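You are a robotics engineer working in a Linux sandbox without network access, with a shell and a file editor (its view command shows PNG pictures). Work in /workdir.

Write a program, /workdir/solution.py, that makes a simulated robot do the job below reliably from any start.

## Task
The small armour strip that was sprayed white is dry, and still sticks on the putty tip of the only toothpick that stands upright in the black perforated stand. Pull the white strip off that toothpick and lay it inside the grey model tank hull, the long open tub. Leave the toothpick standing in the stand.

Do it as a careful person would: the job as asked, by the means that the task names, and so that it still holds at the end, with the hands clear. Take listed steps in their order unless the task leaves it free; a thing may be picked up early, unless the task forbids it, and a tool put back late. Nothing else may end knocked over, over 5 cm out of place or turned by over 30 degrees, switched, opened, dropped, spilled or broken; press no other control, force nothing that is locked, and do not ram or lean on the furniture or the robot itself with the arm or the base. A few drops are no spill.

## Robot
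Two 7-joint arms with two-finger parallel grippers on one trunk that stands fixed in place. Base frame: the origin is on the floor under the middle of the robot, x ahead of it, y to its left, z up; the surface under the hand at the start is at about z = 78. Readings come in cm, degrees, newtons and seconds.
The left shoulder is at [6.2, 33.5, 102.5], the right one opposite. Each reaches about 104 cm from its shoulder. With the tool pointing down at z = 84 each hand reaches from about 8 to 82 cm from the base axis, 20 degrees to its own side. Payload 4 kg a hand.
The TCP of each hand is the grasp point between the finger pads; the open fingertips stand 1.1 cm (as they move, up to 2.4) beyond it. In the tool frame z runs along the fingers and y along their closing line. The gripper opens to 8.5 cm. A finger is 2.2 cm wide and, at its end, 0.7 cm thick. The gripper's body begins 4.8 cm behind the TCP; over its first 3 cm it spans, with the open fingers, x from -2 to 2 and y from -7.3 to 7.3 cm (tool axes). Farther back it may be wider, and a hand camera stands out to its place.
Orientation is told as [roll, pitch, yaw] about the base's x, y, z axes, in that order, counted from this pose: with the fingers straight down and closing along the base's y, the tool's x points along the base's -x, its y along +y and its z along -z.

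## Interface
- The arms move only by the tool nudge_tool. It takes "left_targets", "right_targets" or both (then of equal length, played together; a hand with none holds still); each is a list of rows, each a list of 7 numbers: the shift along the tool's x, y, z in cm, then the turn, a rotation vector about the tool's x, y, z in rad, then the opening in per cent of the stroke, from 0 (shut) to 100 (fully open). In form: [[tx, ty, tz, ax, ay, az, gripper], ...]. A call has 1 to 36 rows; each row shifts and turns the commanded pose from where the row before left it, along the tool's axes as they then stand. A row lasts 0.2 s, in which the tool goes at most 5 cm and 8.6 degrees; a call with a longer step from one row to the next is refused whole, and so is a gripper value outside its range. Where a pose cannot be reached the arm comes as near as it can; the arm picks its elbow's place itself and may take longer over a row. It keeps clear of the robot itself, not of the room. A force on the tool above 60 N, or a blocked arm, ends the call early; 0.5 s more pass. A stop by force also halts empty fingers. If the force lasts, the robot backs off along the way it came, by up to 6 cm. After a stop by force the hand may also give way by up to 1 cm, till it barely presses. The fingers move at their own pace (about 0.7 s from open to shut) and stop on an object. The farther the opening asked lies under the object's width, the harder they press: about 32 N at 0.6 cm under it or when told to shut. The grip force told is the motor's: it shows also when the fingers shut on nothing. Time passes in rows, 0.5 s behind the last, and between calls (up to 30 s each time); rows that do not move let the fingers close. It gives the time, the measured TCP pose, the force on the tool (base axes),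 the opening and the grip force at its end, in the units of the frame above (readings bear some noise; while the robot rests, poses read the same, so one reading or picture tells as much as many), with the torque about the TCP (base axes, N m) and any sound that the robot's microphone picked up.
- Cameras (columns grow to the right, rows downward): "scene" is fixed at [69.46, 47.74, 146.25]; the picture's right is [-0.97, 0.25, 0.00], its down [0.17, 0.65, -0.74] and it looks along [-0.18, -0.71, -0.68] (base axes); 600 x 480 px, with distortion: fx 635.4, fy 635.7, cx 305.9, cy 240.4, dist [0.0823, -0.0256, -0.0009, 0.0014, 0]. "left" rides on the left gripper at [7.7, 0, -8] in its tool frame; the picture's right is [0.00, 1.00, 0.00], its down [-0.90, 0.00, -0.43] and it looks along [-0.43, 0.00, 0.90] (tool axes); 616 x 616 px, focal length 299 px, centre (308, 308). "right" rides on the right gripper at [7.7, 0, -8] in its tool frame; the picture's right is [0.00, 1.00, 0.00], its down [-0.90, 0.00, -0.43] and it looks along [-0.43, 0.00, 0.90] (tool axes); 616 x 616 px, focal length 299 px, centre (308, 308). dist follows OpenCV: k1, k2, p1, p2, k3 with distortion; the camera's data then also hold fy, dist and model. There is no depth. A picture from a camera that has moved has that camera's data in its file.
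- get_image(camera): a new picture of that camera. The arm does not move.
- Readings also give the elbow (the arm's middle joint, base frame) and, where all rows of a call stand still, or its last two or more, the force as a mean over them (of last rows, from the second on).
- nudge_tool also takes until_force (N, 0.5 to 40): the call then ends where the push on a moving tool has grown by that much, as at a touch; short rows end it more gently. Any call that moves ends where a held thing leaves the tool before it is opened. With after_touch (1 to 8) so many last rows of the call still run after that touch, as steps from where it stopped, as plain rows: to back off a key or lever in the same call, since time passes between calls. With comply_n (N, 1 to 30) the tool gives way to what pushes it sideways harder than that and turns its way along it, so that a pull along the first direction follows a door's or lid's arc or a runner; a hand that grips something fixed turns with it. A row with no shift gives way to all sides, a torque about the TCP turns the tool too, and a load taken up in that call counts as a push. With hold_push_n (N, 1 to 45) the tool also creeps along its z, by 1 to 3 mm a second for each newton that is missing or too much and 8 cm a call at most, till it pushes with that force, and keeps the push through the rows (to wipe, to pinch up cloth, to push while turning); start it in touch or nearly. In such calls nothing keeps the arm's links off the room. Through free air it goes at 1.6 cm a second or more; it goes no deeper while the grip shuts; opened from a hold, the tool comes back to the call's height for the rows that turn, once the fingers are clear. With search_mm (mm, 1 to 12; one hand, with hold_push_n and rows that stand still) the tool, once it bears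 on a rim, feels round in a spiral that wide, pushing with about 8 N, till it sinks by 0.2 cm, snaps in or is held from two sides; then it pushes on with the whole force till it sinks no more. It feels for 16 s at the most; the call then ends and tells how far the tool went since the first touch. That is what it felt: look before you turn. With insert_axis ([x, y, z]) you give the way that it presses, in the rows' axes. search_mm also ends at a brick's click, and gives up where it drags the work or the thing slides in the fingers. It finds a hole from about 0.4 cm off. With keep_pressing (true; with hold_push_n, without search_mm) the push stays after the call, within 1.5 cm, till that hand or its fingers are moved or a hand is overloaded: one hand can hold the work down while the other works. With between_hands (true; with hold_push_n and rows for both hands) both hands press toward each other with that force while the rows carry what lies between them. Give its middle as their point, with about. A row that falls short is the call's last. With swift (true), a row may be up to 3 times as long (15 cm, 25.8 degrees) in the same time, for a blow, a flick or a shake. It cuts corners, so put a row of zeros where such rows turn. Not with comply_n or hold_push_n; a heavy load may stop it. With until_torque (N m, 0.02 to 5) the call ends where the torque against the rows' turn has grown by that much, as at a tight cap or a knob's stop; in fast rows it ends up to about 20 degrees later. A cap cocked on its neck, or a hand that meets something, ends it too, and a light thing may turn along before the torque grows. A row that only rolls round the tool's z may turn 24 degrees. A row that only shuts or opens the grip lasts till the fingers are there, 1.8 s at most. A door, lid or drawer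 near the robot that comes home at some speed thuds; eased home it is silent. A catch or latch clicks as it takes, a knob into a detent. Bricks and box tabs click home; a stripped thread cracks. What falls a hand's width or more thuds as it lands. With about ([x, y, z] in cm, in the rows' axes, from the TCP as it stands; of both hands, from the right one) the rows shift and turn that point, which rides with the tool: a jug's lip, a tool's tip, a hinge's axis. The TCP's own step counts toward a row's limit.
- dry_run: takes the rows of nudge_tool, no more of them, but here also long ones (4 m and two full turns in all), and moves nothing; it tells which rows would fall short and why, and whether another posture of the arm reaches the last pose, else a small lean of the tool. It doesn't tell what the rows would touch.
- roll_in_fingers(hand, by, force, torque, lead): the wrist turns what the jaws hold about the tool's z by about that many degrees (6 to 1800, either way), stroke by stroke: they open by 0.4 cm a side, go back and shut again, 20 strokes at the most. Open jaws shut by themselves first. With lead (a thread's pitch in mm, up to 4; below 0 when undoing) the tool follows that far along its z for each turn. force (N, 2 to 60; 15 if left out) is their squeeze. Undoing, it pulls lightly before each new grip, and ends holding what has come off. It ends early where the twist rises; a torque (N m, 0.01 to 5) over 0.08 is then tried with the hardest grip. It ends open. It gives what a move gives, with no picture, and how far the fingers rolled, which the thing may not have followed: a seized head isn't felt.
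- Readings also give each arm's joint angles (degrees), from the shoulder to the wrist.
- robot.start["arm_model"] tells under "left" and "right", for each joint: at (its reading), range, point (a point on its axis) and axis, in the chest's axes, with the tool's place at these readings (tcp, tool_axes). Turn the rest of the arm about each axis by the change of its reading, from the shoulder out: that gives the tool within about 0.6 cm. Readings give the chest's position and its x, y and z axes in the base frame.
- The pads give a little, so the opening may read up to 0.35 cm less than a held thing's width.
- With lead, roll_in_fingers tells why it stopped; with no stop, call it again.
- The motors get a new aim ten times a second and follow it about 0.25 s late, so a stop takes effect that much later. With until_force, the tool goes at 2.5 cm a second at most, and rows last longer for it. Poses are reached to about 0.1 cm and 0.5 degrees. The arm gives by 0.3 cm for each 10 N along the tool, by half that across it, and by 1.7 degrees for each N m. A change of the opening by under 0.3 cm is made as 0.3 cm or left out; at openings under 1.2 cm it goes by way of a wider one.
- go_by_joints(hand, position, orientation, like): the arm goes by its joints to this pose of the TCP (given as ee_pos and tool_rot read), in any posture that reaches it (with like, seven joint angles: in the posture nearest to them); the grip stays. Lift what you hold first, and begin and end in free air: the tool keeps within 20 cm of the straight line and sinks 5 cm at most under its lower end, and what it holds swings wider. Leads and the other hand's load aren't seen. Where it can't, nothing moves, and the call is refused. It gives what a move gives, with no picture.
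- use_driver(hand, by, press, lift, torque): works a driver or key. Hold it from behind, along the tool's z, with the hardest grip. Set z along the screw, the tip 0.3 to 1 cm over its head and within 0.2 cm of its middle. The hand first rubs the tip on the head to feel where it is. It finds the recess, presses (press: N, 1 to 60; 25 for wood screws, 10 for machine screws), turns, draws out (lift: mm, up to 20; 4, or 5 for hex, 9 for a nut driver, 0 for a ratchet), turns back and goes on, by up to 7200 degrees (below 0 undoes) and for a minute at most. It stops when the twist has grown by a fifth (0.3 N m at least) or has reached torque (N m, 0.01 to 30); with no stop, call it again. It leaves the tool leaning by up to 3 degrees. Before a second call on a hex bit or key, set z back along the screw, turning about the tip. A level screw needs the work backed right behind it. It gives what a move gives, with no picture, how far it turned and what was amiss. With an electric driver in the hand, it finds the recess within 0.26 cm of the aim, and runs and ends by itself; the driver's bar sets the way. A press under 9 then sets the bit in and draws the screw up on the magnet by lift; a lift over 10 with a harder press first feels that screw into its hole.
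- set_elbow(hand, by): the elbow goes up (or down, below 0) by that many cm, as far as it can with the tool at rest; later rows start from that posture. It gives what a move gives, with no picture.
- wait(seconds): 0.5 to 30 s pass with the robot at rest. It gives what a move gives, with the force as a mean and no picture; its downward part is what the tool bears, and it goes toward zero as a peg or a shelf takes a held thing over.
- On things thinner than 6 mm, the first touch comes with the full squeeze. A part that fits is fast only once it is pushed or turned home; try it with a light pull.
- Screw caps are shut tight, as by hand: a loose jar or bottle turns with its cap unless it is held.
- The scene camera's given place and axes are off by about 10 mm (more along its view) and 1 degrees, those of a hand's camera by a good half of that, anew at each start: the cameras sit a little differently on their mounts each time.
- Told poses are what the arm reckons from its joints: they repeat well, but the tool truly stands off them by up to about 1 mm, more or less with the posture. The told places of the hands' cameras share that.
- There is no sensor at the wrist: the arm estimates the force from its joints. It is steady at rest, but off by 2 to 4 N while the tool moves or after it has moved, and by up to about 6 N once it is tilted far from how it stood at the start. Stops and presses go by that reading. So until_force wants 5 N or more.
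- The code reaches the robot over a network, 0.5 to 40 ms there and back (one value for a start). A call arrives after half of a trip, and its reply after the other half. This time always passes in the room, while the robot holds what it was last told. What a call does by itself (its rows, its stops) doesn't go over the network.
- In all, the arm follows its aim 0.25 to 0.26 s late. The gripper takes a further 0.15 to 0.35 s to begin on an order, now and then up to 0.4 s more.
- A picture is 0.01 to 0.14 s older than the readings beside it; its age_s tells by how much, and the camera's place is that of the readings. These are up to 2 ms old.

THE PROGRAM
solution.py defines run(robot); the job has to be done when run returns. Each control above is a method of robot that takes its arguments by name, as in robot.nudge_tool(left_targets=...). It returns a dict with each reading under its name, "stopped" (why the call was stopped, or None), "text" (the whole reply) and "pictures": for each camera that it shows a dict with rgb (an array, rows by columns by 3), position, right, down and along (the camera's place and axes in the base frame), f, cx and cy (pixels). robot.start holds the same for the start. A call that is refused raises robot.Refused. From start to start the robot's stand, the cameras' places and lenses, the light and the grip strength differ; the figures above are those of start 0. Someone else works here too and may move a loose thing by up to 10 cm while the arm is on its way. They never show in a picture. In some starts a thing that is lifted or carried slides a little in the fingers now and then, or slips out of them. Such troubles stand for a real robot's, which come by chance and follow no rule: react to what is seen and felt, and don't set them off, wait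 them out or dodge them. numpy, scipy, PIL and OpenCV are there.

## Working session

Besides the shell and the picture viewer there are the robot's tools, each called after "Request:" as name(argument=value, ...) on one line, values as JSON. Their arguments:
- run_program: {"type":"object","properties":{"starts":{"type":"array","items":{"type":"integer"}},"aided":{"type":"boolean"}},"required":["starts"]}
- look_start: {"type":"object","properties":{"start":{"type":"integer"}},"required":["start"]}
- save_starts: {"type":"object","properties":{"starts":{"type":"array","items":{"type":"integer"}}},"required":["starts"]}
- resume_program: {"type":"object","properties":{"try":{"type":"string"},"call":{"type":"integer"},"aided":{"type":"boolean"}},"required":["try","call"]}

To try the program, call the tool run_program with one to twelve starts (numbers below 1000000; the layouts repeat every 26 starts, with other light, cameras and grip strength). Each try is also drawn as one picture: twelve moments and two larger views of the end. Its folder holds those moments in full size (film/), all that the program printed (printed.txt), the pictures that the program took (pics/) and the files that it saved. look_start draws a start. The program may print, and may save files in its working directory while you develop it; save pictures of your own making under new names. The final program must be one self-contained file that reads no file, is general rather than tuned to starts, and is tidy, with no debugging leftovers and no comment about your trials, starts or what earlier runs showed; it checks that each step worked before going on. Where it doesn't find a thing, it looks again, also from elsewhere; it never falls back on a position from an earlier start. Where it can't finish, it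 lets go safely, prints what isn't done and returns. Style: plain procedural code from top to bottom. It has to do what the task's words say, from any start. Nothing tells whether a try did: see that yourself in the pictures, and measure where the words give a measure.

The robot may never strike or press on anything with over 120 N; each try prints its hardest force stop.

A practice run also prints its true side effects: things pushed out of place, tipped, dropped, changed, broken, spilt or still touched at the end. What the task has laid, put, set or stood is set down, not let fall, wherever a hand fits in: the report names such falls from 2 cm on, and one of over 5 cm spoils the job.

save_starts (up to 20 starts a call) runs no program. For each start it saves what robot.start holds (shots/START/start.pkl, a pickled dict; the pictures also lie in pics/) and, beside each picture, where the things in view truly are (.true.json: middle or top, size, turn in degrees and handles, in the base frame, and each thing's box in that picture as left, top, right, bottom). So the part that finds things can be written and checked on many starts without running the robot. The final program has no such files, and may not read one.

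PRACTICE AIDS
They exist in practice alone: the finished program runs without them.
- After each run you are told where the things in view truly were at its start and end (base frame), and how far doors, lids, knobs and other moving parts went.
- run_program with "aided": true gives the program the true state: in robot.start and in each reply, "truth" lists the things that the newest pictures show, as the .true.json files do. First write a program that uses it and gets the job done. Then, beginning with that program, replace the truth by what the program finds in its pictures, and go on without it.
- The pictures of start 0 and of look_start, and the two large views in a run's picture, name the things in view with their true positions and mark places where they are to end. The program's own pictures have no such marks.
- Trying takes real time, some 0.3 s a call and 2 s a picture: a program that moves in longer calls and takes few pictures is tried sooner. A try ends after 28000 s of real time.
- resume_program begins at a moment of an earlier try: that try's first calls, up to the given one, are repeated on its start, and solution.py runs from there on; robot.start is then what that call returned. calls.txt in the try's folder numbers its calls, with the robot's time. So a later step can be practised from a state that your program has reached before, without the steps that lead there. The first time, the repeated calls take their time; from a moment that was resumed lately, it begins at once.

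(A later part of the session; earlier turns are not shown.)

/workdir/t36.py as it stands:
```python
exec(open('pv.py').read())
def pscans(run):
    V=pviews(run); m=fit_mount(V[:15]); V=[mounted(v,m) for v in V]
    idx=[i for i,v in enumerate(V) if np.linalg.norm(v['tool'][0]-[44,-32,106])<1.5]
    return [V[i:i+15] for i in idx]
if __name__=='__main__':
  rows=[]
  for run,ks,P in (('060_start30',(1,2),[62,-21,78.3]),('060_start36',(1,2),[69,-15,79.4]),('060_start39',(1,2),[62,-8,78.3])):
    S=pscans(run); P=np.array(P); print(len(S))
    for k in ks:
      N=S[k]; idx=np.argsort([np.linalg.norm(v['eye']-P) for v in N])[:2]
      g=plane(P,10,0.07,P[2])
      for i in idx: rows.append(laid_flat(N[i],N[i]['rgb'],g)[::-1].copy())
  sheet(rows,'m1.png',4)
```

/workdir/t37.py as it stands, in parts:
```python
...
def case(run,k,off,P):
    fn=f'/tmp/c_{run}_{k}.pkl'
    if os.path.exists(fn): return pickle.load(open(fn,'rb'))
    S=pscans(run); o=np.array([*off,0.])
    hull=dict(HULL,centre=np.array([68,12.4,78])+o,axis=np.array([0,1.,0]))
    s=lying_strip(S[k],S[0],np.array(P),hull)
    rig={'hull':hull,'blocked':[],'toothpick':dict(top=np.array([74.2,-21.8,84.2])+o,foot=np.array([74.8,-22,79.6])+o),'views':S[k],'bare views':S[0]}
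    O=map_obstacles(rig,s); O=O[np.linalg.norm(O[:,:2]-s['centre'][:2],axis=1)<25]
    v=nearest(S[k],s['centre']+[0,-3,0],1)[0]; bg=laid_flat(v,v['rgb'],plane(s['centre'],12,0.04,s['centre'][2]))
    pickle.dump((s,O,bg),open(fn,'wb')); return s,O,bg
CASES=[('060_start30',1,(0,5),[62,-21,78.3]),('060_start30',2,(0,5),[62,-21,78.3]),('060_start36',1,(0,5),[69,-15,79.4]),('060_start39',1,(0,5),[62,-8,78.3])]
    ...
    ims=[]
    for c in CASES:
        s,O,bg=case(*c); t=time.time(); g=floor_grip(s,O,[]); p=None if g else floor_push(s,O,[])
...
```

Request:
run_program(starts=[40,41,42,43,44,45,46,47,48,49,50,51])

```text
start 40: the program ran to its end; ended at 125 s after 84 calls; force stops 0; side effects: none; picture: runs/065_start40/film.png
truly, at the start (base frame, cm): toothpick with putty middle [69.5, -16.9, 81.3], turned -10.0 degrees; airbrush needle stop middle [49.5, -5.5, 93.9], turned to 0.0 degrees (shut 0.0, open 270.0); airbrush trigger middle [55.5, 0.4, 92.0], turned to -0.0 degrees (shut 0.0, open 22.0); airbrush middle [54.1, -0.5, 90.8], turned -134.0 degrees; braided air hose middle [52.3, -28.0, 79.9]; airbrush holder middle [52.7, -3.6, 85.2], turned -90.0 degrees; model stowage box middle [51.0, 25.0, 79.0], turned -80.0 degrees; toothpick with putty middle [59.9, 6.1, 78.3], turned 59.0 degrees; airbrush cup lid middle [58.0, -17.5, 78.5], turned -90.0 degrees; painted armour strip middle [68.4, -16.6, 84.3], turned -10.0 degrees; small bent armour plate middle [62.4, 4.1, 78.5], turned 59.0 degrees; spray-out pot middle [68.0, -28.0, 82.3], turned -90.0 degrees; model tank hull middle [63.0, 17.4, 79.6], turned -90.0 degrees; mixing cup middle [59.0, 28.5, 80.0], turned -90.0 degrees; long side armour plate middle [50.3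, 31.9, 78.2], turned -84.0 degrees; pressure knob middle [59.5, -58.0, 91.6], turned to 150.0 degrees (shut 0.0, open 300.0)
truly, at the end (base frame, cm): toothpick with putty middle [69.5, -16.9, 81.3], turned -10.0 degrees; painted armour strip middle [62.5, 15.2, 78.5], turned -91.0 degrees; model tank hull middle [63.1, 17.5, 79.6], turned -90.0 degrees; airbrush trigger middle [55.5, 0.4, 92.0], turned to -0.0 degrees (shut 0.0, open 22.0); airbrush middle [54.1, -0.5, 90.8], turned -134.0 degrees; toothpick with putty middle [59.9, 6.1, 78.3], turned 59.0 degrees; small bent armour plate middle [62.4, 4.1, 78.5], turned 59.0 degrees; paint jar cap middle [67.0, 29.5, 82.6], turned -98.0 degrees; mixing cup middle [59.0, 28.5, 80.0], turned -90.0 degrees; paint jar middle [67.0, 29.5, 80.5], turned -98.0 degrees; model stowage box middle [51.0, 25.0, 79.0], turned -80.0 degrees; paint jar cap middle [68.2, 35.3, 82.6], turned -86.0 degrees; airbrush needle stop middle [49.5, -5.5, 93.9], turned to 0.0 degrees (shut 0.0, open 270.0); mixing cup middle [58.0, 34.5, 80.0], turned -90.0 degrees; paint jar middle [68.2, 35.3, 80.5], turned -86.0 degrees; long side armour plate middle [50.3, 31.9, 78.2], turned -84.0 degrees
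truly, parts that move: airbrush needle stop turns from 0 (shut) to 270 (open) degrees: 0 at the start, 0 to 0 on the way, 0 at the end; airbrush trigger turns from 0 (shut) to 22 (open) degrees: -0 at the start, -0 to -0 on the way, -0 at the end; pressure knob turns from 0 (shut) to 300 (open) degrees: 150 at the start, 150 to 150 on the way, 150 at the end; compressor switch turns from -12 (shut) to 12 (open) degrees: 12 at the start, 12 to 12 on the way, 12 at the end; shaker cup slides from 0 (shut) to 4 (open) mm: -0 at the start, -0 to -0 on the way, -0 at the end; turntable platter turns from 0 (shut) to 360 (open) degrees: 0 at the start, 0 to 0 on the way, 0 at the end; extractor switch turns from -12 (shut) to 12 (open) degrees: -12 at the start, -12 to -12 on the way, -12 at the end
r 2.76 21.3; low 79.66 gap 0.54 F [-0.8  2.   0.1]; l 0.21 36.1; route [71  5 85] [63 16 85]; YYThe strip lies in the hull.

start 41: the program ran to its end; ended at 128 s after 84 calls; force stops 0; side effects: none; picture: runs/065_start41/film.png
truly, at the start (base frame, cm): toothpick with putty middle [74.5, -21.9, 81.3], turned -10.0 degrees; airbrush needle stop middle [54.5, -10.5, 93.9], turned to 0.0 degrees (shut 0.0, open 270.0); airbrush trigger middle [60.5, -4.7, 92.0], turned to -0.0 degrees (shut 0.0, open 22.0); airbrush middle [59.1, -5.5, 90.8], turned -134.0 degrees; braided air hose middle [57.3, -33.0, 79.9]; model stowage box middle [56.0, 20.0, 79.0], turned -80.0 degrees; airbrush cup lid middle [63.0, -22.5, 78.5], turned -90.0 degrees; long side armour plate middle [55.3, 26.9, 78.2], turned -84.0 degrees; airbrush holder middle [57.7, -8.6, 85.2], turned -90.0 degrees; toothpick with putty middle [64.9, 1.1, 78.3], turned 59.0 degrees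; mixing cup middle [64.0, 23.5, 80.0], turned -90.0 degrees; painted armour strip middle [73.4, -21.6, 84.3], turned -10.0 degrees; model tank hull middle [68.0, 12.4, 79.6], turned -90.0 degrees; spray-out pot middle [73.0, -33.0, 82.3], turned -90.0 degrees; small bent armour plate middle [67.4, -0.9, 78.5], turned 59.0 degrees; mixing cup middle [63.0, 29.5, 80.0], turned -90.0 degrees
truly, at the end (base frame, cm): toothpick with putty middle [74.5, -21.9, 81.3], turned -13.0 degrees; painted armour strip middle [67.2, 10.6, 78.5], turned -70.0 degrees; model tank hull middle [68.0, 12.4, 79.6], turned -90.0 degrees; airbrush trigger middle [60.5, -4.7, 92.0], turned to -0.0 degrees (shut 0.0, open 22.0); airbrush middle [59.1, -5.5, 90.8], turned -134.0 degrees; toothpick with putty middle [64.9, 1.1, 78.3], turned 59.0 degrees; small bent armour plate middle [67.4, -0.9, 78.5], turned 59.0 degrees; paint jar cap middle [72.0, 24.5, 82.6], turned -98.0 degrees; mixing cup middle [64.0, 23.5, 80.0], turned -90.0 degrees; model stowage box middle [56.0, 20.0, 79.0], turned -80.0 degrees; paint jar middle [72.0, 24.5, 80.5], turned -98.0 degrees; paint jar cap middle [73.2, 30.3, 82.6], turned -86.0 degrees; mixing cup middle [63.0, 29.5, 80.0], turned -90.0 degrees; airbrush needle stop middle [54.5, -10.5, 93.9], turned to 0.0 degrees (shut 0.0, open 270.0); paint jar middle [73.2, 30.3, 80.5], turned -86.0 degrees; long side armour plate middle [55.3, 26.9, 78.2], turned -84.0 degrees
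truly, parts that move: airbrush needle stop turns from 0 (shut) to 270 (open) degrees: 0 at the start, 0 to 0 on the way, 0 at the end; airbrush trigger turns from 0 (shut) to 22 (open) degrees: -0 at the start, -0 to -0 on the way, -0 at the end; pressure knob turns from 0 (shut) to 300 (open) degrees: 150 at the start, 150 to 150 on the way, 150 at the end; shaker cup slides from 0 (shut) to 4 (open) mm: -0 at the start, -0 to -0 on the way, -0 at the end; turntable platter turns from 0 (shut) to 360 (open) degrees: 0 at the start, 0 to 0 on the way, 0 at the end
r 2.77 17.8; low 79.67 gap 0.37 F [ 2.2  0.7 -1.3]; l 0.19 24.4; route [76  4 85] [67 11 85]; YYThe strip lies in the hull.

start 42: the program ran to its end; ended at 127 s after 84 calls; force stops 0; side effects: none; picture: runs/065_start42/film.png
truly, at the start (base frame, cm): toothpick with putty middle [74.5, -16.9, 81.3], turned -10.0 degrees; airbrush needle stop middle [54.5, -5.5, 93.9], turned to 0.0 degrees (shut 0.0, open 270.0); airbrush trigger middle [60.5, 0.3, 92.0], turned to -0.0 degrees (shut 0.0, open 22.0); airbrush middle [59.1, -0.5, 90.8], turned -134.0 degrees; braided air hose middle [57.3, -28.0, 79.9]; airbrush holder middle [57.7, -3.6, 85.2], turned -90.0 degrees; model stowage box middle [56.0, 25.0, 79.0], turned -80.0 degrees; airbrush cup lid middle [63.0, -17.5, 78.5], turned -90.0 degrees; painted armour strip middle [73.4, -16.6, 84.3], turned -10.0 degrees; long side armour plate middle [55.3, 31.9, 78.2], turned -84.0 degrees; toothpick with putty middle [64.9, 6.1, 78.3], turned 59.0 degrees; mixing cup middle [64.0, 28.5, 80.0], turned -90.0 degrees; model tank hull middle [68.0, 17.4, 79.6], turned -90.0 degrees; small bent armour plate middle [67.4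, 4.1, 78.5], turned 59.0 degrees; spray-out pot middle [73.0, -28.0, 82.3], turned -90.0 degrees; perforated parts stand middle [72.0, -14.4, 79.2], turned -90.0 degrees
truly, at the end (base frame, cm): toothpick with putty middle [74.5, -16.9, 81.3], turned -10.0 degrees; painted armour strip middle [67.4, 14.8, 78.5], turned -73.0 degrees; model tank hull middle [68.0, 17.4, 79.6], turned -90.0 degrees; airbrush trigger middle [60.5, 0.3, 92.0], turned to -0.0 degrees (shut 0.0, open 22.0); airbrush middle [59.1, -0.5, 90.8], turned -134.0 degrees; toothpick with putty middle [64.9, 6.1, 78.3], turned 59.0 degrees; small bent armour plate middle [67.4, 4.1, 78.5], turned 59.0 degrees; paint jar cap middle [72.0, 29.5, 82.6], turned -98.0 degrees; mixing cup middle [64.0, 28.5, 80.0], turned -90.0 degrees; model stowage box middle [56.0, 25.0, 79.0], turned -80.0 degrees; paint jar middle [72.0, 29.5, 80.5], turned -98.0 degrees; airbrush needle stop middle [54.5, -5.5, 93.9], turned to 0.0 degrees (shut 0.0, open 270.0); mixing cup middle [63.0, 34.5, 80.0], turned -90.0 degrees; paint jar cap middle [73.2, 35.3, 82.6], turned -86.0 degrees; airbrush holder middle [57.7, -3.6, 85.2], turned -90.0 degrees; long side armour plate middle [55.3, 31.9, 78.2], turned -84.0 degrees
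truly, parts that move: airbrush needle stop turns from 0 (shut) to 270 (open) degrees: 0 at the start, 0 to 0 on the way, 0 at the end; airbrush trigger turns from 0 (shut) to 22 (open) degrees: -0 at the start, -0 to -0 on the way, -0 at the end; pressure knob turns from 0 (shut) to 300 (open) degrees: 150 at the start, 150 to 150 on the way, 150 at the end; compressor switch turns from -12 (shut) to 12 (open) degrees: 12 at the start, 12 to 12 on the way, 12 at the end; shaker cup slides from 0 (shut) to 4 (open) mm: -0 at the start, -0 to -0 on the way, -0 at the end; turntable platter turns from 0 (shut) to 360 (open) degrees: 0 at the start, 0 to 0 on the way, 0 at the end
r 2.76 17.8; low 79.75 gap 0.52 F [-1.1 -2.7  3.4]; l 0.21 26.0; route [76  8 85] [68 16 85]; YYThe strip lies in the hull.

start 43: the program ran to its end; ended at 149 s after 88 calls; force stops 0; side effects: none; picture: runs/065_start43/film.png
truly, at the start (base frame, cm): toothpick with putty middle [69.5, -16.9, 81.3], turned -10.0 degrees; airbrush needle stop middle [49.5, -5.5, 93.9], turned to 0.0 degrees (shut 0.0, open 270.0); airbrush trigger middle [55.5, 0.4, 92.0], turned to -0.0 degrees (shut 0.0, open 22.0); airbrush middle [54.1, -0.5, 90.8], turned -134.0 degrees; pressure knob middle [59.5, -58.0, 91.6], turned to 150.0 degrees (shut 0.0, open 300.0); sanding stick middle [47.5, -62.8, 78.3], turned -88.0 degrees; sanding stick middle [50.5, -62.4, 78.3], turned -90.0 degrees; model stowage box middle [51.0, 25.0, 79.0], turned -80.0 degrees; sanding stick middle [53.5, -62.0, 78.3], turned -92.0 degrees; airbrush holder middle [52.7, -3.6, 85.2], turned -90.0 degrees; toothpick with putty middle [59.9, 6.1, 78.3], turned 59.0 degrees; model tank hull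 middle [63.0, 17.4, 79.6], turned -90.0 degrees; small bent armour plate middle [62.4, 4.1, 78.5], turned 59.0 degrees; mixing cup middle [59.0, 28.5, 80.0], turned -90.0 degrees; long side armour plate middle [50.3, 31.9, 78.2], turned -84.0 degrees; paint jar cap middle [67.0, 29.5, 82.6], turned -98.0 degrees
truly, at the end (base frame, cm): toothpick with putty middle [69.4, -16.9, 81.3], turned -10.0 degrees; model tank hull middle [63.0, 17.4, 79.6], turned -90.0 degrees; painted armour strip middle [63.1, 15.7, 78.5], turned 175.0 degrees; airbrush trigger middle [55.5, 0.4, 92.0], turned to -0.0 degrees (shut 0.0, open 22.0); airbrush middle [54.1, -0.5, 90.8], turned -134.0 degrees; toothpick with putty middle [59.9, 6.1, 78.3], turned 59.0 degrees; paint jar cap middle [67.0, 29.5, 82.6], turned -98.0 degrees; small bent armour plate middle [62.4, 4.1, 78.5], turned 59.0 degrees; mixing cup middle [59.0, 28.5, 80.0], turned -90.0 degrees; paint jar middle [67.0, 29.5, 80.5], turned -98.0 degrees; model stowage box middle [51.0, 25.0, 79.0], turned -80.0 degrees; paint jar cap middle [68.2, 35.3, 82.6], turned -86.0 degrees; mixing cup middle [58.0, 34.5, 80.0], turned -90.0 degrees; airbrush needle stop middle [49.5, -5.5, 93.9], turned to 0.0 degrees (shut 0.0, open 270.0); paint jar middle [68.2, 35.3, 80.5], turned -86.0 degrees; long side armour plate middle [50.3, 31.9, 78.2], turned -84.0 degrees
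truly, parts that move: airbrush needle stop turns from 0 (shut) to 270 (open) degrees: 0 at the start, 0 to 0 on the way, 0 at the end; airbrush trigger turns from 0 (shut) to 22 (open) degrees: -0 at the start, -0 to -0 on the way, -0 at the end; pressure knob turns from 0 (shut) to 300 (open) degrees: 150 at the start, 150 to 150 on the way, 150 at the end; compressor switch turns from -12 (shut) to 12 (open) degrees: 12 at the start, 12 to 12 on the way, 12 at the end; shaker cup slides from 0 (shut) to 4 (open) mm: -0 at the start, -0 to -0 on the way, -0 at the end; turntable platter turns from 0 (shut) to 360 (open) degrees: 0 at the start, 0 to 0 on the way, 0 at the end; extractor switch turns from -12 (shut) to 12 (open) degrees: -12 at the start, -12 to -12 on the way, -12 at the end
r 2.76 18.8; low 79.78 gap 0.36 F [ 1.5 -1.6  3.7]; l 0.19 18.7; route [71  5 85] [63 16 85]; SLIP [63. 15. 81.]; H [63.1 15.8]; H [63.1 15.9]; The strip slipped and fell into the hull.

start 44: the program ran to its end; ended at 126 s after 84 calls; force stops 0; side effects: none; picture: runs/065_start44/film.png
truly, at the start (base frame, cm): toothpick with putty middle [74.5, -16.9, 81.3], turned -10.0 degrees; airbrush trigger middle [60.5, 0.4, 92.0], turned to -0.0 degrees (shut 0.0, open 22.0); airbrush middle [59.1, -0.5, 90.8], turned -134.0 degrees; airbrush needle stop middle [54.5, -5.5, 93.9], turned to 0.0 degrees (shut 0.0, open 270.0); model stowage box middle [56.0, 25.0, 79.0], turned -80.0 degrees; toothpick with putty middle [64.9, 6.1, 78.3], turned 59.0 degrees; model tank hull middle [68.0, 17.4, 79.6], turned -90.0 degrees; mixing cup middle [64.0, 28.5, 80.0], turned -90.0 degrees; small bent armour plate middle [67.4, 4.1, 78.5], turned 59.0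 degrees; airbrush holder middle [57.7, -3.5, 85.2], turned -90.0 degrees; long side armour plate middle [55.3, 31.9, 78.2], turned -84.0 degrees; paint jar cap middle [72.0, 29.5, 82.6], turned -98.0 degrees; mixing cup middle [63.0, 34.5, 80.0], turned -90.0 degrees; braided air hose middle [57.3, -28.0, 79.9]; paint jar middle [72.0, 29.5, 80.5], turned -98.0 degrees; paint jar cap middle [73.2, 35.3, 82.6], turned -86.0 degrees
truly, at the end (base frame, cm): toothpick with putty middle [74.5, -16.9, 81.3], turned -14.0 degrees; painted armour strip middle [67.5, 15.2, 78.5], turned -88.0 degrees; model tank hull middle [68.0, 17.5, 79.6], turned -90.0 degrees; airbrush trigger middle [60.5, 0.4, 92.0], turned to -0.0 degrees (shut 0.0, open 22.0); airbrush middle [59.1, -0.5, 90.8], turned -134.0 degrees; toothpick with putty middle [64.9, 6.1, 78.3], turned 59.0 degrees; small bent armour plate middle [67.4, 4.1, 78.5], turned 59.0 degrees; paint jar cap middle [72.0, 29.5, 82.6], turned -98.0 degrees; mixing cup middle [64.0, 28.5, 80.0], turned -90.0 degrees; model stowage box middle [56.0, 25.0, 79.0], turned -80.0 degrees; paint jar middle [72.0, 29.5, 80.5], turned -98.0 degrees; airbrush needle stop middle [54.5, -5.5, 93.9], turned to 0.0 degrees (shut 0.0, open 270.0); mixing cup middle [63.0, 34.5, 80.0], turned -90.0 degrees; paint jar cap middle [73.2, 35.3, 82.6], turned -86.0 degrees; long side armour plate middle [55.3, 31.9, 78.2], turned -84.0 degrees; airbrush holder middle [57.7, -3.5, 85.2], turned -90.0 degrees
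truly, parts that move: airbrush trigger turns from 0 (shut) to 22 (open) degrees: -0 at the start, -0 to -0 on the way, -0 at the end; airbrush needle stop turns from 0 (shut) to 270 (open) degrees: 0 at the start, 0 to 0 on the way, 0 at the end; pressure knob turns from 0 (shut) to 300 (open) degrees: 150 at the start, 150 to 150 on the way, 150 at the end; compressor switch turns from -12 (shut) to 12 (open) degrees: 12 at the start, 12 to 12 on the way, 12 at the end; shaker cup slides from 0 (shut) to 4 (open) mm: -0 at the start, -0 to -0 on the way, -0 at the end; turntable platter turns from 0 (shut) to 360 (open) degrees: 0 at the start, 0 to 0 on the way, 0 at the end; extractor switch turns from -12 (shut) to 12 (open) degrees: -12 at the start, -12 to -12 on the way, -12 at the end
r 2.75 18.0; low 79.75 gap 0.47 F [ 2.3  3.3 -1.1]; l 0.2 17.1; route [76  6 85] [67 16 85]; YYThe strip lies in the hull.

start 45: the program ran to its end; ended at 131 s after 85 calls; force stops 0; side effects: none; picture: runs/065_start45/film.png
truly, at the start (base frame, cm): toothpick with putty middle [69.5, -16.9, 81.3], turned -10.0 degrees; airbrush needle stop middle [49.5, -5.5, 93.9], turned to 0.0 degrees (shut 0.0, open 270.0); airbrush trigger middle [55.5, 0.4, 92.0], turned to -0.0 degrees (shut 0.0, open 22.0); airbrush middle [54.1, -0.5, 90.8], turned -134.0 degrees; model stowage box middle [51.0, 25.0, 79.0], turned -80.0 degrees; braided air hose middle [52.3, -28.0, 79.9]; long side armour plate middle [50.3, 31.9, 78.2], turned -84.0 degrees; mixing cup middle [59.0, 28.5, 80.0], turned -90.0 degrees; model tank hull middle [63.0, 17.4, 79.6], turned -90.0 degrees; airbrush cup lid middle [58.0, -17.5, 78.5], turned -90.0 degrees; toothpick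 with putty middle [59.9, 6.1, 78.3], turned 59.0 degrees; airbrush holder middle [52.7, -3.5, 85.2], turned -90.0 degrees; mixing cup middle [58.0, 34.5, 80.0], turned -90.0 degrees; painted armour strip middle [68.5, -16.6, 84.3], turned -10.0 degrees; paint jar cap middle [67.0, 29.5, 82.6], turned -98.0 degrees; small bent armour plate middle [62.4, 4.1, 78.5], turned 59.0 degrees
truly, at the end (base frame, cm): toothpick with putty middle [69.5, -16.9, 81.3], turned -10.0 degrees; model tank hull middle [63.0, 17.5, 79.6], turned -90.0 degrees; painted armour strip middle [62.3, 15.8, 78.5], turned -81.0 degrees; airbrush trigger middle [55.5, 0.4, 92.0], turned to -0.0 degrees (shut 0.0, open 22.0); airbrush middle [54.1, -0.5, 90.8], turned -134.0 degrees; toothpick with putty middle [59.9, 6.1, 78.3], turned 59.0 degrees; paint jar cap middle [67.0, 29.5, 82.6], turned -98.0 degrees; small bent armour plate middle [62.4, 4.1, 78.5], turned 59.0 degrees; mixing cup middle [59.0, 28.5, 80.0], turned -90.0 degrees; paint jar middle [67.0, 29.5, 80.5], turned -98.0 degrees; model stowage box middle [51.0, 25.0, 79.0], turned -80.0 degrees; paint jar cap middle [68.2, 35.3, 82.6], turned -86.0 degrees; mixing cup middle [58.0, 34.5, 80.0], turned -90.0 degrees; airbrush needle stop middle [49.5, -5.5, 93.9], turned to 0.0 degrees (shut 0.0, open 270.0); paint jar middle [68.2, 35.3, 80.5], turned -86.0 degrees; long side armour plate middle [50.3, 31.9, 78.2], turned -84.0 degrees
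truly, parts that move: airbrush needle stop turns from 0 (shut) to 270 (open) degrees: 0 at the start, 0 to 0 on the way, 0 at the end; airbrush trigger turns from 0 (shut) to 22 (open) degrees: -0 at the start, -0 to -0 on the way, -0 at the end; pressure knob turns from 0 (shut) to 300 (open) degrees: 150 at the start, 150 to 150 on the way, 150 at the end; compressor switch turns from -12 (shut) to 12 (open) degrees: 12 at the start, 12 to 12 on the way, 12 at the end; shaker cup slides from 0 (shut) to 4 (open) mm: -0 at the start, -0 to -0 on the way, -0 at the end; turntable platter turns from 0 (shut) to 360 (open) degrees: 0 at the start, 0 to 0 on the way, 0 at the end; extractor switch turns from -12 (shut) to 12 (open) degrees: -12 at the start, -12 to -12 on the way, -12 at the end
r 2.76 4.4; r 2.76 19.5; low 79.56 gap 0.52 F [0.2 1.5 1.4]; l 0.2 14.9; route [71  6 85] [63 16 85]; YYThe strip lies in the hull.

start 46: the program ran to its end; ended at 126 s after 84 calls; force stops 0; side effects: none; picture: runs/065_start46/film.png
truly, at the start (base frame, cm): toothpick with putty middle [74.5, -16.9, 81.3], turned -10.0 degrees; airbrush needle stop middle [54.5, -5.5, 93.9], turned to 0.0 degrees (shut 0.0, open 270.0); airbrush trigger middle [60.5, 0.3, 92.0], turned to -0.0 degrees (shut 0.0, open 22.0); airbrush middle [59.1, -0.5, 90.8], turned -134.0 degrees; model stowage box middle [56.0, 25.0, 79.0], turned -80.0 degrees; braided air hose middle [57.3, -28.0, 79.9]; airbrush holder middle [57.7, -3.6, 85.2], turned -90.0 degrees; toothpick with putty middle [64.9, 6.1, 78.3], turned 59.0 degrees; long side armour plate middle [55.3, 31.9, 78.2], turned -84.0 degrees; small bent armour plate middle [67.4, 4.1, 78.5], turned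 59.0 degrees; model tank hull middle [68.0, 17.4, 79.6], turned -90.0 degrees; mixing cup middle [64.0, 28.5, 80.0], turned -90.0 degrees; airbrush cup lid middle [63.0, -17.5, 78.5], turned -90.0 degrees; mixing cup middle [63.0, 34.5, 80.0], turned -90.0 degrees; paint jar cap middle [72.0, 29.5, 82.6], turned -98.0 degrees; painted armour strip middle [73.4, -16.6, 84.3], turned -10.0 degrees
truly, at the end (base frame, cm): toothpick with putty middle [74.4, -16.9, 81.3], turned -11.0 degrees; painted armour strip middle [66.2, 14.8, 78.7], turned -90.0 degrees; model tank hull middle [68.1, 17.5, 79.6], turned -90.0 degrees; airbrush trigger middle [60.5, 0.3, 92.0], turned to -0.0 degrees (shut 0.0, open 22.0); airbrush middle [59.1, -0.5, 90.8], turned -134.0 degrees; toothpick with putty middle [64.9, 6.1, 78.3], turned 59.0 degrees; small bent armour plate middle [67.4, 4.1, 78.5], turned 59.0 degrees; paint jar cap middle [72.0, 29.5, 82.6], turned -98.0 degrees; mixing cup middle [64.0, 28.5, 80.0], turned -90.0 degrees; model stowage box middle [56.0, 25.0, 79.0], turned -80.0 degrees; paint jar middle [72.0, 29.5, 80.5], turned -98.0 degrees; airbrush needle stop middle [54.5, -5.5, 93.9], turned to 0.0 degrees (shut 0.0, open 270.0); mixing cup middle [63.0, 34.5, 80.0], turned -90.0 degrees; paint jar cap middle [73.2, 35.3, 82.6], turned -86.0 degrees; long side armour plate middle [55.3, 31.9, 78.2], turned -84.0 degrees; airbrush holder middle [57.7, -3.6, 85.2], turned -90.0 degrees
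truly, parts that move: airbrush needle stop turns from 0 (shut) to 270 (open) degrees: 0 at the start, 0 to 0 on the way, 0 at the end; airbrush trigger turns from 0 (shut) to 22 (open) degrees: -0 at the start, -0 to -0 on the way, -0 at the end; pressure knob turns from 0 (shut) to 300 (open) degrees: 150 at the start, 150 to 150 on the way, 150 at the end; shaker cup slides from 0 (shut) to 4 (open) mm: -0 at the start, -0 to -0 on the way, -0 at the end; turntable platter turns from 0 (shut) to 360 (open) degrees: 0 at the start, 0 to 0 on the way, 0 at the end; extractor switch turns from -12 (shut) to 12 (open) degrees: -12 at the start, -12 to -12 on the way, -12 at the end
r 2.77 18.5; low 79.55 gap 0.5 F [-0.1  1.1  3. ]; l 0.2 33.5; route [76  5 85] [67 16 85]; YYThe strip lies in the hull.

start 47: the program ran to its end; ended at 126 s after 84 calls; force stops 0; side effects: none; picture: runs/065_start47/film.png
truly, at the start (base frame, cm): toothpick with putty middle [69.5, -16.9, 81.3], turned -10.0 degrees; airbrush trigger middle [55.5, 0.4, 92.0], turned to -0.0 degrees (shut 0.0, open 22.0); airbrush needle stop middle [49.5, -5.5, 93.9], turned to 0.0 degrees (shut 0.0, open 270.0); airbrush middle [54.1, -0.5, 90.8], turned -134.0 degrees; braided air hose middle [52.3, -28.0, 79.9]; airbrush cup lid middle [58.0, -17.5, 78.5], turned -90.0 degrees; spray-out pot middle [68.0, -28.0, 82.3], turned -90.0 degrees; painted armour strip middle [68.4, -16.6, 84.3], turned -10.0 degrees; model stowage box middle [51.0, 25.0, 79.0], turned -80.0 degrees; pressure knob middle [59.5, -58.0, 91.6], turned to 150.0 degrees (shut 0.0, open 300.0); plastic test spoon middle [68.3, -39.9, 78.4], turned 2.0 degrees; toothpick with putty middle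 [59.9, 6.1, 78.3], turned 59.0 degrees; airbrush holder middle [52.7, -3.6, 85.2], turned -90.0 degrees; model tank hull middle [63.0, 17.4, 79.6], turned -90.0 degrees; perforated parts stand middle [67.0, -14.4, 79.2], turned -90.0 degrees; mixing cup middle [59.0, 28.5, 80.0], turned -90.0 degrees
truly, at the end (base frame, cm): toothpick with putty middle [69.4, -16.9, 81.3], turned -10.0 degrees; painted armour strip middle [63.0, 15.8, 78.5], turned -69.0 degrees; model tank hull middle [63.0, 17.4, 79.6], turned -90.0 degrees; airbrush trigger middle [55.5, 0.4, 92.0], turned to -0.0 degrees (shut 0.0, open 22.0); airbrush middle [54.1, -0.5, 90.8], turned -134.0 degrees; toothpick with putty middle [59.9, 6.1, 78.3], turned 59.0 degrees; small bent armour plate middle [62.4, 4.1, 78.5], turned 59.0 degrees; paint jar cap middle [67.0, 29.5, 82.6], turned -98.0 degrees; mixing cup middle [59.0, 28.5, 80.0], turned -90.0 degrees; paint jar middle [67.0, 29.5, 80.5], turned -98.0 degrees; model stowage box middle [51.0, 25.0, 79.0], turned -80.0 degrees; paint jar cap middle [68.2, 35.3, 82.6], turned -86.0 degrees; mixing cup middle [58.0, 34.5, 80.0], turned -90.0 degrees; airbrush needle stop middle [49.5, -5.5, 93.9], turned to 0.0 degrees (shut 0.0, open 270.0); paint jar middle [68.2, 35.3, 80.5], turned -86.0 degrees; long side armour plate middle [50.3, 31.9, 78.2], turned -84.0 degrees
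truly, parts that move: airbrush trigger turns from 0 (shut) to 22 (open) degrees: -0 at the start, -0 to -0 on the way, -0 at the end; airbrush needle stop turns from 0 (shut) to 270 (open) degrees: 0 at the start, 0 to 0 on the way, 0 at the end; pressure knob turns from 0 (shut) to 300 (open) degrees: 150 at the start, 150 to 150 on the way, 150 at the end; compressor switch turns from -12 (shut) to 12 (open) degrees: 12 at the start, 12 to 12 on the way, 12 at the end; shaker cup slides from 0 (shut) to 4 (open) mm: -0 at the start, -0 to -0 on the way, -0 at the end; turntable platter turns from 0 (shut) to 360 (open) degrees: 0 at the start, 0 to 0 on the way, 0 at the end
r 2.75 17.3; low 79.74 gap 0.31 F [ 1.   0.4 -0.5]; l 0.2 25.0; route [71  5 85] [63 16 85]; YYThe strip lies in the hull.

start 48: the program ran to its end; ended at 125 s after 84 calls; force stops 0; side effects: none; picture: runs/065_start48/film.png
truly, at the start (base frame, cm): toothpick with putty middle [74.5, -16.9, 81.3], turned -10.0 degrees; airbrush trigger middle [60.5, 0.3, 92.0], turned to -0.0 degrees (shut 0.0, open 22.0); model stowage box middle [56.0, 25.0, 79.0], turned -80.0 degrees; airbrush middle [59.1, -0.5, 90.8], turned -134.0 degrees; airbrush needle stop middle [54.5, -5.5, 93.9], turned to 0.0 degrees (shut 0.0, open 270.0); braided air hose middle [57.3, -28.0, 79.9]; long side armour plate middle [55.3, 31.9, 78.2], turned -84.0 degrees; mixing cup middle [64.0, 28.5, 80.0], turned -90.0 degrees; mixing cup middle [63.0, 34.5, 80.0], turned -90.0 degrees; model tank hull middle [68.0, 17.4, 79.6], turned -90.0 degrees; paint jar cap middle [72.0, 29.5, 82.6], turned -98.0 degrees; short side armour plate middle [56.3, 39.7, 78.2], turned -98.0 degrees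; paint jar middle [72.0, 29.5, 80.5], turned -98.0 degrees; airbrush cup lid middle [63.0, -17.5, 78.5], turned -90.0 degrees; toothpick with putty middle [64.9, 6.1, 78.3], turned 59.0 degrees; mixing cup middle [64.5, 40.5, 80.0], turned -90.0 degrees
truly, at the end (base frame, cm): toothpick with putty middle [74.5, -16.9, 81.3], turned -11.0 degrees; painted armour strip middle [67.6, 15.1, 78.5], turned -90.0 degrees; model tank hull middle [68.1, 17.4, 79.6], turned -90.0 degrees; airbrush trigger middle [60.5, 0.3, 92.0], turned to -0.0 degrees (shut 0.0, open 22.0); airbrush middle [59.1, -0.5, 90.8], turned -134.0 degrees; toothpick with putty middle [64.9, 6.1, 78.3], turned 59.0 degrees; small bent armour plate middle [67.4, 4.1, 78.5], turned 59.0 degrees; paint jar cap middle [72.0, 29.5, 82.6], turned -98.0 degrees; mixing cup middle [64.0, 28.5, 80.0], turned -90.0 degrees; model stowage box middle [56.0, 25.0, 79.0], turned -80.0 degrees; paint jar middle [72.0, 29.5, 80.5], turned -98.0 degrees; airbrush needle stop middle [54.5, -5.5, 93.9], turned to 0.0 degrees (shut 0.0, open 270.0); mixing cup middle [63.0, 34.5, 80.0], turned -90.0 degrees; paint jar cap middle [73.2, 35.3, 82.6], turned -86.0 degrees; airbrush holder middle [57.7, -3.6, 85.2], turned -90.0 degrees; long side armour plate middle [55.3, 31.9, 78.2], turned -84.0 degrees
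truly, parts that move: airbrush trigger turns from 0 (shut) to 22 (open) degrees: -0 at the start, -0 to -0 on the way, -0 at the end; airbrush needle stop turns from 0 (shut) to 270 (open) degrees: 0 at the start, 0 to 0 on the way, 0 at the end; pressure knob turns from 0 (shut) to 300 (open) degrees: 150 at the start, 150 to 150 on the way, 150 at the end; compressor switch turns from -12 (shut) to 12 (open) degrees: 12 at the start, 12 to 12 on the way, 12 at the end; shaker cup slides from 0 (shut) to 4 (open) mm: -0 at the start, -0 to -0 on the way, -0 at the end; turntable platter turns from 0 (shut) to 360 (open) degrees: 0 at the start, 0 to 0 on the way, 0 at the end; extractor switch turns from -12 (shut) to 12 (open) degrees: -12 at the start, -12 to -12 on the way, -12 at the end
r 2.75 19.2; low 79.67 gap 0.46 F [ 0.6  2.2 -0.8]; l 0.2 22.5; route [76  5 85] [67 16 85]; YYThe strip lies in the hull.

start 49: the program ran to its end; ended at 126 s after 84 calls; force stops 0; side effects: none; picture: runs/065_start49/film.png
truly, at the start (base frame, cm): toothpick with putty middle [69.5, -16.9, 81.3], turned -10.0 degrees; airbrush middle [54.1, -0.5, 90.8], turned -134.0 degrees; airbrush needle stop middle [49.5, -5.5, 93.9], turned to 0.0 degrees (shut 0.0, open 270.0); braided air hose middle [52.3, -28.0, 79.9]; airbrush cup lid middle [58.0, -17.5, 78.5], turned -90.0 degrees; model stowage box middle [51.0, 25.0, 79.0], turned -80.0 degrees; spray-out pot middle [68.0, -28.0, 82.3], turned -90.0 degrees; painted armour strip middle [68.4, -16.6, 84.3], turned -10.0 degrees; toothpick with putty middle [59.9, 6.1, 78.3], turned 59.0 degrees; airbrush holder middle [52.7, -3.6, 85.2], turned -90.0 degrees; model tank hull middle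 [63.0, 17.4, 79.6], turned -90.0 degrees; mixing cup middle [59.0, 28.5, 80.0], turned -90.0 degrees; pressure knob middle [59.5, -58.0, 91.6], turned to 150.0 degrees (shut 0.0, open 300.0); long side armour plate middle [50.3, 31.9, 78.2], turned -84.0 degrees; small bent armour plate middle [62.4, 4.1, 78.5], turned 59.0 degrees; plastic test spoon middle [68.3, -39.9, 78.4], turned 2.0 degrees
truly, at the end (base frame, cm): toothpick with putty middle [69.5, -16.9, 81.3], turned -10.0 degrees; painted armour strip middle [62.4, 15.0, 78.5], turned -85.0 degrees; model tank hull middle [63.0, 17.4, 79.6], turned -90.0 degrees; airbrush trigger middle [55.5, 0.4, 92.0], turned to -0.0 degrees (shut 0.0, open 22.0); airbrush middle [54.1, -0.5, 90.8], turned -134.0 degrees; toothpick with putty middle [59.9, 6.1, 78.3], turned 59.0 degrees; small bent armour plate middle [62.4, 4.1, 78.5], turned 59.0 degrees; paint jar cap middle [67.0, 29.5, 82.6], turned -98.0 degrees; mixing cup middle [59.0, 28.5, 80.0], turned -90.0 degrees; paint jar middle [67.0, 29.5, 80.5], turned -98.0 degrees; model stowage box middle [51.0, 25.0, 79.0], turned -80.0 degrees; paint jar cap middle [68.2, 35.3, 82.6], turned -86.0 degrees; mixing cup middle [58.0, 34.5, 80.0], turned -90.0 degrees; airbrush needle stop middle [49.5, -5.5, 93.9], turned to 0.0 degrees (shut 0.0, open 270.0); paint jar middle [68.2, 35.3, 80.5], turned -86.0 degrees; long side armour plate middle [50.3, 31.9, 78.2], turned -84.0 degrees
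truly, parts that move: airbrush needle stop turns from 0 (shut) to 270 (open) degrees: 0 at the start, 0 to 0 on the way, 0 at the end; pressure knob turns from 0 (shut) to 300 (open) degrees: 150 at the start, 150 to 150 on the way, 150 at the end; airbrush trigger turns from 0 (shut) to 22 (open) degrees: -0 at the start, -0 to -0 on the way, -0 at the end; compressor switch turns from -12 (shut) to 12 (open) degrees: 12 at the start, 12 to 12 on the way, 12 at the end; shaker cup slides from 0 (shut) to 4 (open) mm: -0 at the start, -0 to -0 on the way, -0 at the end; turntable platter turns from 0 (shut) to 360 (open) degrees: 0 at the start, 0 to 0 on the way, 0 at the end; extractor switch turns from -12 (shut) to 12 (open) degrees: -12 at the start, -12 to -12 on the way, -12 at the end
r 2.77 17.6; low 79.6 gap 0.58 F [-0.7  2.8  1.6]; l 0.2 22.2; route [71  6 85] [63 16 85]; YYThe strip lies in the hull.

start 50: the program ran to its end; ended at 247 s after 165 calls; force stops 0; side effects: none; picture: runs/065_start50/film.png
truly, at the start (base frame, cm): toothpick with putty middle [74.5, -16.9, 81.3], turned -10.0 degrees; braided air hose middle [57.3, -28.0, 79.9]; airbrush needle stop middle [54.5, -5.5, 93.9], turned to 0.0 degrees (shut 0.0, open 270.0); airbrush trigger middle [60.5, 0.3, 92.0], turned to -0.0 degrees (shut 0.0, open 22.0); airbrush middle [59.1, -0.5, 90.8], turned -134.0 degrees; airbrush cup lid middle [63.0, -17.5, 78.5], turned -90.0 degrees; spray-out pot middle [73.0, -28.0, 82.3], turned -90.0 degrees; painted armour strip middle [73.4, -16.6, 84.3], turned -10.0 degrees; airbrush holder middle [57.7, -3.6, 85.2], turned -90.0 degrees; model stowage box middle [56.0, 25.0, 79.0], turned -80.0 degrees; plastic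 test spoon middle [73.3, -39.9, 78.4], turned 2.0 degrees; perforated parts stand middle [72.0, -14.4, 79.2], turned -90.0 degrees; long side armour plate middle [55.3, 31.9, 78.2], turned -84.0 degrees; plastic test spoon middle [73.3, -44.9, 78.4], turned -2.0 degrees; mixing cup middle [64.0, 28.5, 80.0], turned -90.0 degrees; toothpick with putty middle [64.9, 6.1, 78.3], turned 59.0 degrees
truly, at the end (base frame, cm): toothpick with putty middle [74.4, -16.8, 81.3], turned -11.0 degrees; airbrush trigger middle [60.5, 0.3, 92.0], turned to -0.0 degrees (shut 0.0, open 22.0); airbrush middle [59.1, -0.5, 90.8], turned -134.0 degrees; airbrush needle stop middle [54.5, -5.5, 93.9], turned to 0.0 degrees (shut 0.0, open 270.0); model tank hull middle [68.0, 17.4, 79.6], turned -90.0 degrees; paint jar cap middle [72.0, 29.5, 82.6], turned -98.0 degrees; toothpick with putty middle [64.9, 6.1, 78.3], turned 59.0 degrees; small bent armour plate middle [67.4, 4.1, 78.5], turned 59.0 degrees; mixing cup middle [64.0, 28.5, 80.0], turned -90.0 degrees; paint jar middle [72.0, 29.5, 80.5], turned -98.0 degrees; model stowage box middle [56.0, 25.0, 79.0], turned -80.0 degrees; paint jar cap middle [73.2, 35.3, 82.6], turned -86.0 degrees; mixing cup middle [63.0, 34.5, 80.0], turned -90.0 degrees; paint jar middle [73.2, 35.3, 80.5], turned -86.0 degrees; airbrush holder middle [57.7, -3.6, 85.2], turned -90.0 degrees; toothpick middle [88.7, 17.6, 78.6], turned -4.0 degrees
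truly, parts that move: airbrush needle stop turns from 0 (shut) to 270 (open) degrees: 0 at the start, 0 to 0 on the way, 0 at the end; airbrush trigger turns from 0 (shut) to 22 (open) degrees: -0 at the start, -0 to -0 on the way, -0 at the end; pressure knob turns from 0 (shut) to 300 (open) degrees: 150 at the start, 150 to 150 on the way, 150 at the end; shaker cup slides from 0 (shut) to 4 (open) mm: -0 at the start, -0 to -0 on the way, -0 at the end; turntable platter turns from 0 (shut) to 360 (open) degrees: 0 at the start, 0 to 0 on the way, 0 at the end; extractor switch turns from -12 (shut) to 12 (open) degrees: -12 at the start, -12 to -12 on the way, -12 at the end
r 2.77 18.6; low 79.59 gap 0.46 F [ 2.3 -2.   3.1]; l 0.19 27.4; route [76  5 85] [67 16 85]; SLIP [75. -2. 86.]; 
t 162 [71.7 -6.5 78.2] 12 2.7; by [-2.5  0.1]; push lean [ 4. 10.] dz -0.09 True; 
t 231 [69.9 -6.6 78.2] 18 2.7; Not done: the strip isn't laid in the hull; it fell to [70. -7. 78.], where the hand can't get at it.

start 51: the program ran to its end; ended at 127 s after 84 calls; force stops 0; side effects: none; picture: runs/065_start51/film.png
truly, at the start (base frame, cm): toothpick with putty middle [69.5, -16.9, 81.3], turned -10.0 degrees; airbrush needle stop middle [49.5, -5.5, 93.9], turned to 0.0 degrees (shut 0.0, open 270.0); airbrush trigger middle [55.5, 0.4, 92.0], turned to -0.0 degrees (shut 0.0, open 22.0); airbrush middle [54.1, -0.5, 90.8], turned -134.0 degrees; model stowage box middle [51.0, 25.0, 79.0], turned -80.0 degrees; braided air hose middle [52.3, -28.0, 79.9]; toothpick with putty middle [59.9, 6.1, 78.3], turned 59.0 degrees; airbrush holder middle [52.7, -3.5, 85.2], turned -90.0 degrees; model tank hull middle [63.0, 17.4, 79.6],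 turned -90.0 degrees; mixing cup middle [59.0, 28.5, 80.0], turned -90.0 degrees; long side armour plate middle [50.3, 31.9, 78.2], turned -84.0 degrees; small bent armour plate middle [62.4, 4.1, 78.5], turned 59.0 degrees; airbrush cup lid middle [58.0, -17.5, 78.5], turned -90.0 degrees; paint jar cap middle [67.0, 29.5, 82.6], turned -98.0 degrees; mixing cup middle [58.0, 34.5, 80.0], turned -90.0 degrees; painted armour strip middle [68.5, -16.6, 84.3], turned -10.0 degrees
truly, at the end (base frame, cm): toothpick with putty middle [69.4, -16.9, 81.3], turned -10.0 degrees; model tank hull middle [63.0, 17.4, 79.6], turned -90.0 degrees; painted armour strip middle [62.2, 16.0, 78.5], turned -96.0 degrees; airbrush trigger middle [55.5, 0.4, 92.0], turned to -0.0 degrees (shut 0.0, open 22.0); airbrush middle [54.1, -0.5, 90.8], turned -134.0 degrees; toothpick with putty middle [59.9, 6.1, 78.3], turned 59.0 degrees; paint jar cap middle [67.0, 29.5, 82.6], turned -98.0 degrees; small bent armour plate middle [62.4, 4.1, 78.5], turned 59.0 degrees; mixing cup middle [59.0, 28.5, 80.0], turned -90.0 degrees; paint jar middle [67.0, 29.5, 80.5], turned -98.0 degrees; model stowage box middle [51.0, 25.0, 79.0], turned -80.0 degrees; paint jar cap middle [68.2, 35.3, 82.6], turned -86.0 degrees; mixing cup middle [58.0, 34.5, 80.0], turned -90.0 degrees; airbrush needle stop middle [49.5, -5.5, 93.9], turned to 0.0 degrees (shut 0.0, open 270.0); paint jar middle [68.2, 35.3, 80.5], turned -86.0 degrees; long side armour plate middle [50.3, 31.9, 78.2], turned -84.0 degrees
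truly, parts that move: airbrush needle stop turns from 0 (shut) to 270 (open) degrees: 0 at the start, 0 to 0 on the way, 0 at the end; airbrush trigger turns from 0 (shut) to 22 (open) degrees: -0 at the start, -0 to -0 on the way, -0 at the end; pressure knob turns from 0 (shut) to 300 (open) degrees: 150 at the start, 150 to 150 on the way, 150 at the end; compressor switch turns from -12 (shut) to 12 (open) degrees: 12 at the start, 12 to 12 on the way, 12 at the end; shaker cup slides from 0 (shut) to 4 (open) mm: -0 at the start, -0 to -0 on the way, -0 at the end; turntable platter turns from 0 (shut) to 360 (open) degrees: 0 at the start, 0 to 0 on the way, 0 at the end; extractor switch turns from -12 (shut) to 12 (open) degrees: -12 at the start, -12 to -12 on the way, -12 at the end
r 2.76 18.6; low 79.58 gap 0.54 F [-1.4  0.8  0.3]; l 0.2 22.4; route [71  5 85] [63 16 85]; YYThe strip lies in the hull.
```

```bash
cd /workdir && cat t10.py | head -12; cat >> t37.py <<'EOF'
EOF
python3 - <<'EOF'
s=open('t37.py').read()
s=s.replace("S=pscans(run); o=","S=pscans(run); o=").replace("CASES=[","CASES=[('065_start50',1,(0,5),[72,-6,78.3]),('065_start50',2,(0,5),[72,-6,78.3]),")
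s=s.replace("for c in CASES:","for c in CASES[:2]:")
open('t37.py','w').write(s)
EOF
python3 t37.py
```

```text
exec(open('off.py').read())
import sys
def scans(run):
    V=[v for v in L(run) if v['hand']=='right']; m=[v['mount'] for v in V if v['mount'] is not None][0]
    S=[mounted(v,m) if v['mount'] is None else v for v in V if v['by']=='scan']
    return [S[i:i+15] for i in range(0,len(S),15)]
def crop(v,P,im=None,R=30,N=150):
    q=project(v,np.array(P,float)); k=N/(2*R); M=np.array([[k,0,N/2-k*q[0]],[0,k,N/2-k*q[1]]])
    return cv2.warpAffine(v['rgb'] if im is None else im,M,(N,N),flags=cv2.INTER_LINEAR)
if __name__=='__main__':
    S=scans('034_start1'); F=S[0]; N=S[4]; masks=[newly_white(v,f) for v,f in zip(N,F)]
    rows=[]
065_start50 {'centre': array([71.83, -6.5 , 78.2 ]), 'axis': array([0.98, 0.2 , 0.  ]), 'length': np.float32(2.682567)} None {'start': array([74.09, -5.95, 80.55]), 'end': array([71.59, -5.81, 80.55]), 'axes': array([[ 0.07,  0.98,  0.17],
       [ 1.  , -0.05, -0.08],
       [-0.07,  0.17, -0.98]]), 'spot': array([73.81, -6.1 , 78.  ])} 4.403370380401611
065_start50 {'centre': array([70.06, -6.49, 78.2 ]), 'axis': array([0.95, 0.31, 0.  ]), 'length': np.float32(2.7154365)} None None 4.645626544952393
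```

View /workdir/m1.png

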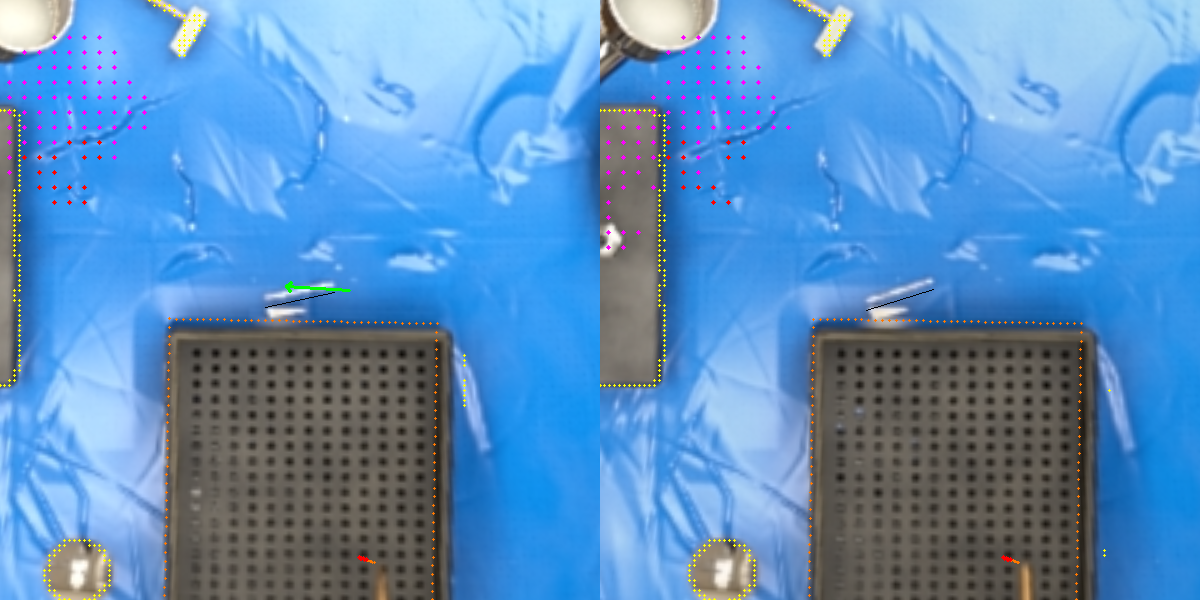

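```bash
cd /workdir && time python3 t17.py 1 160
```

```text
map 2.8
pushes [75 39  5  1] stuck 40 leans/5 [34 13 13 16 23  6  5 10] t [ 1.65  5.56 43.41]
real	3m51.829s
user	7m24.555s
sys	0m0.744s
```

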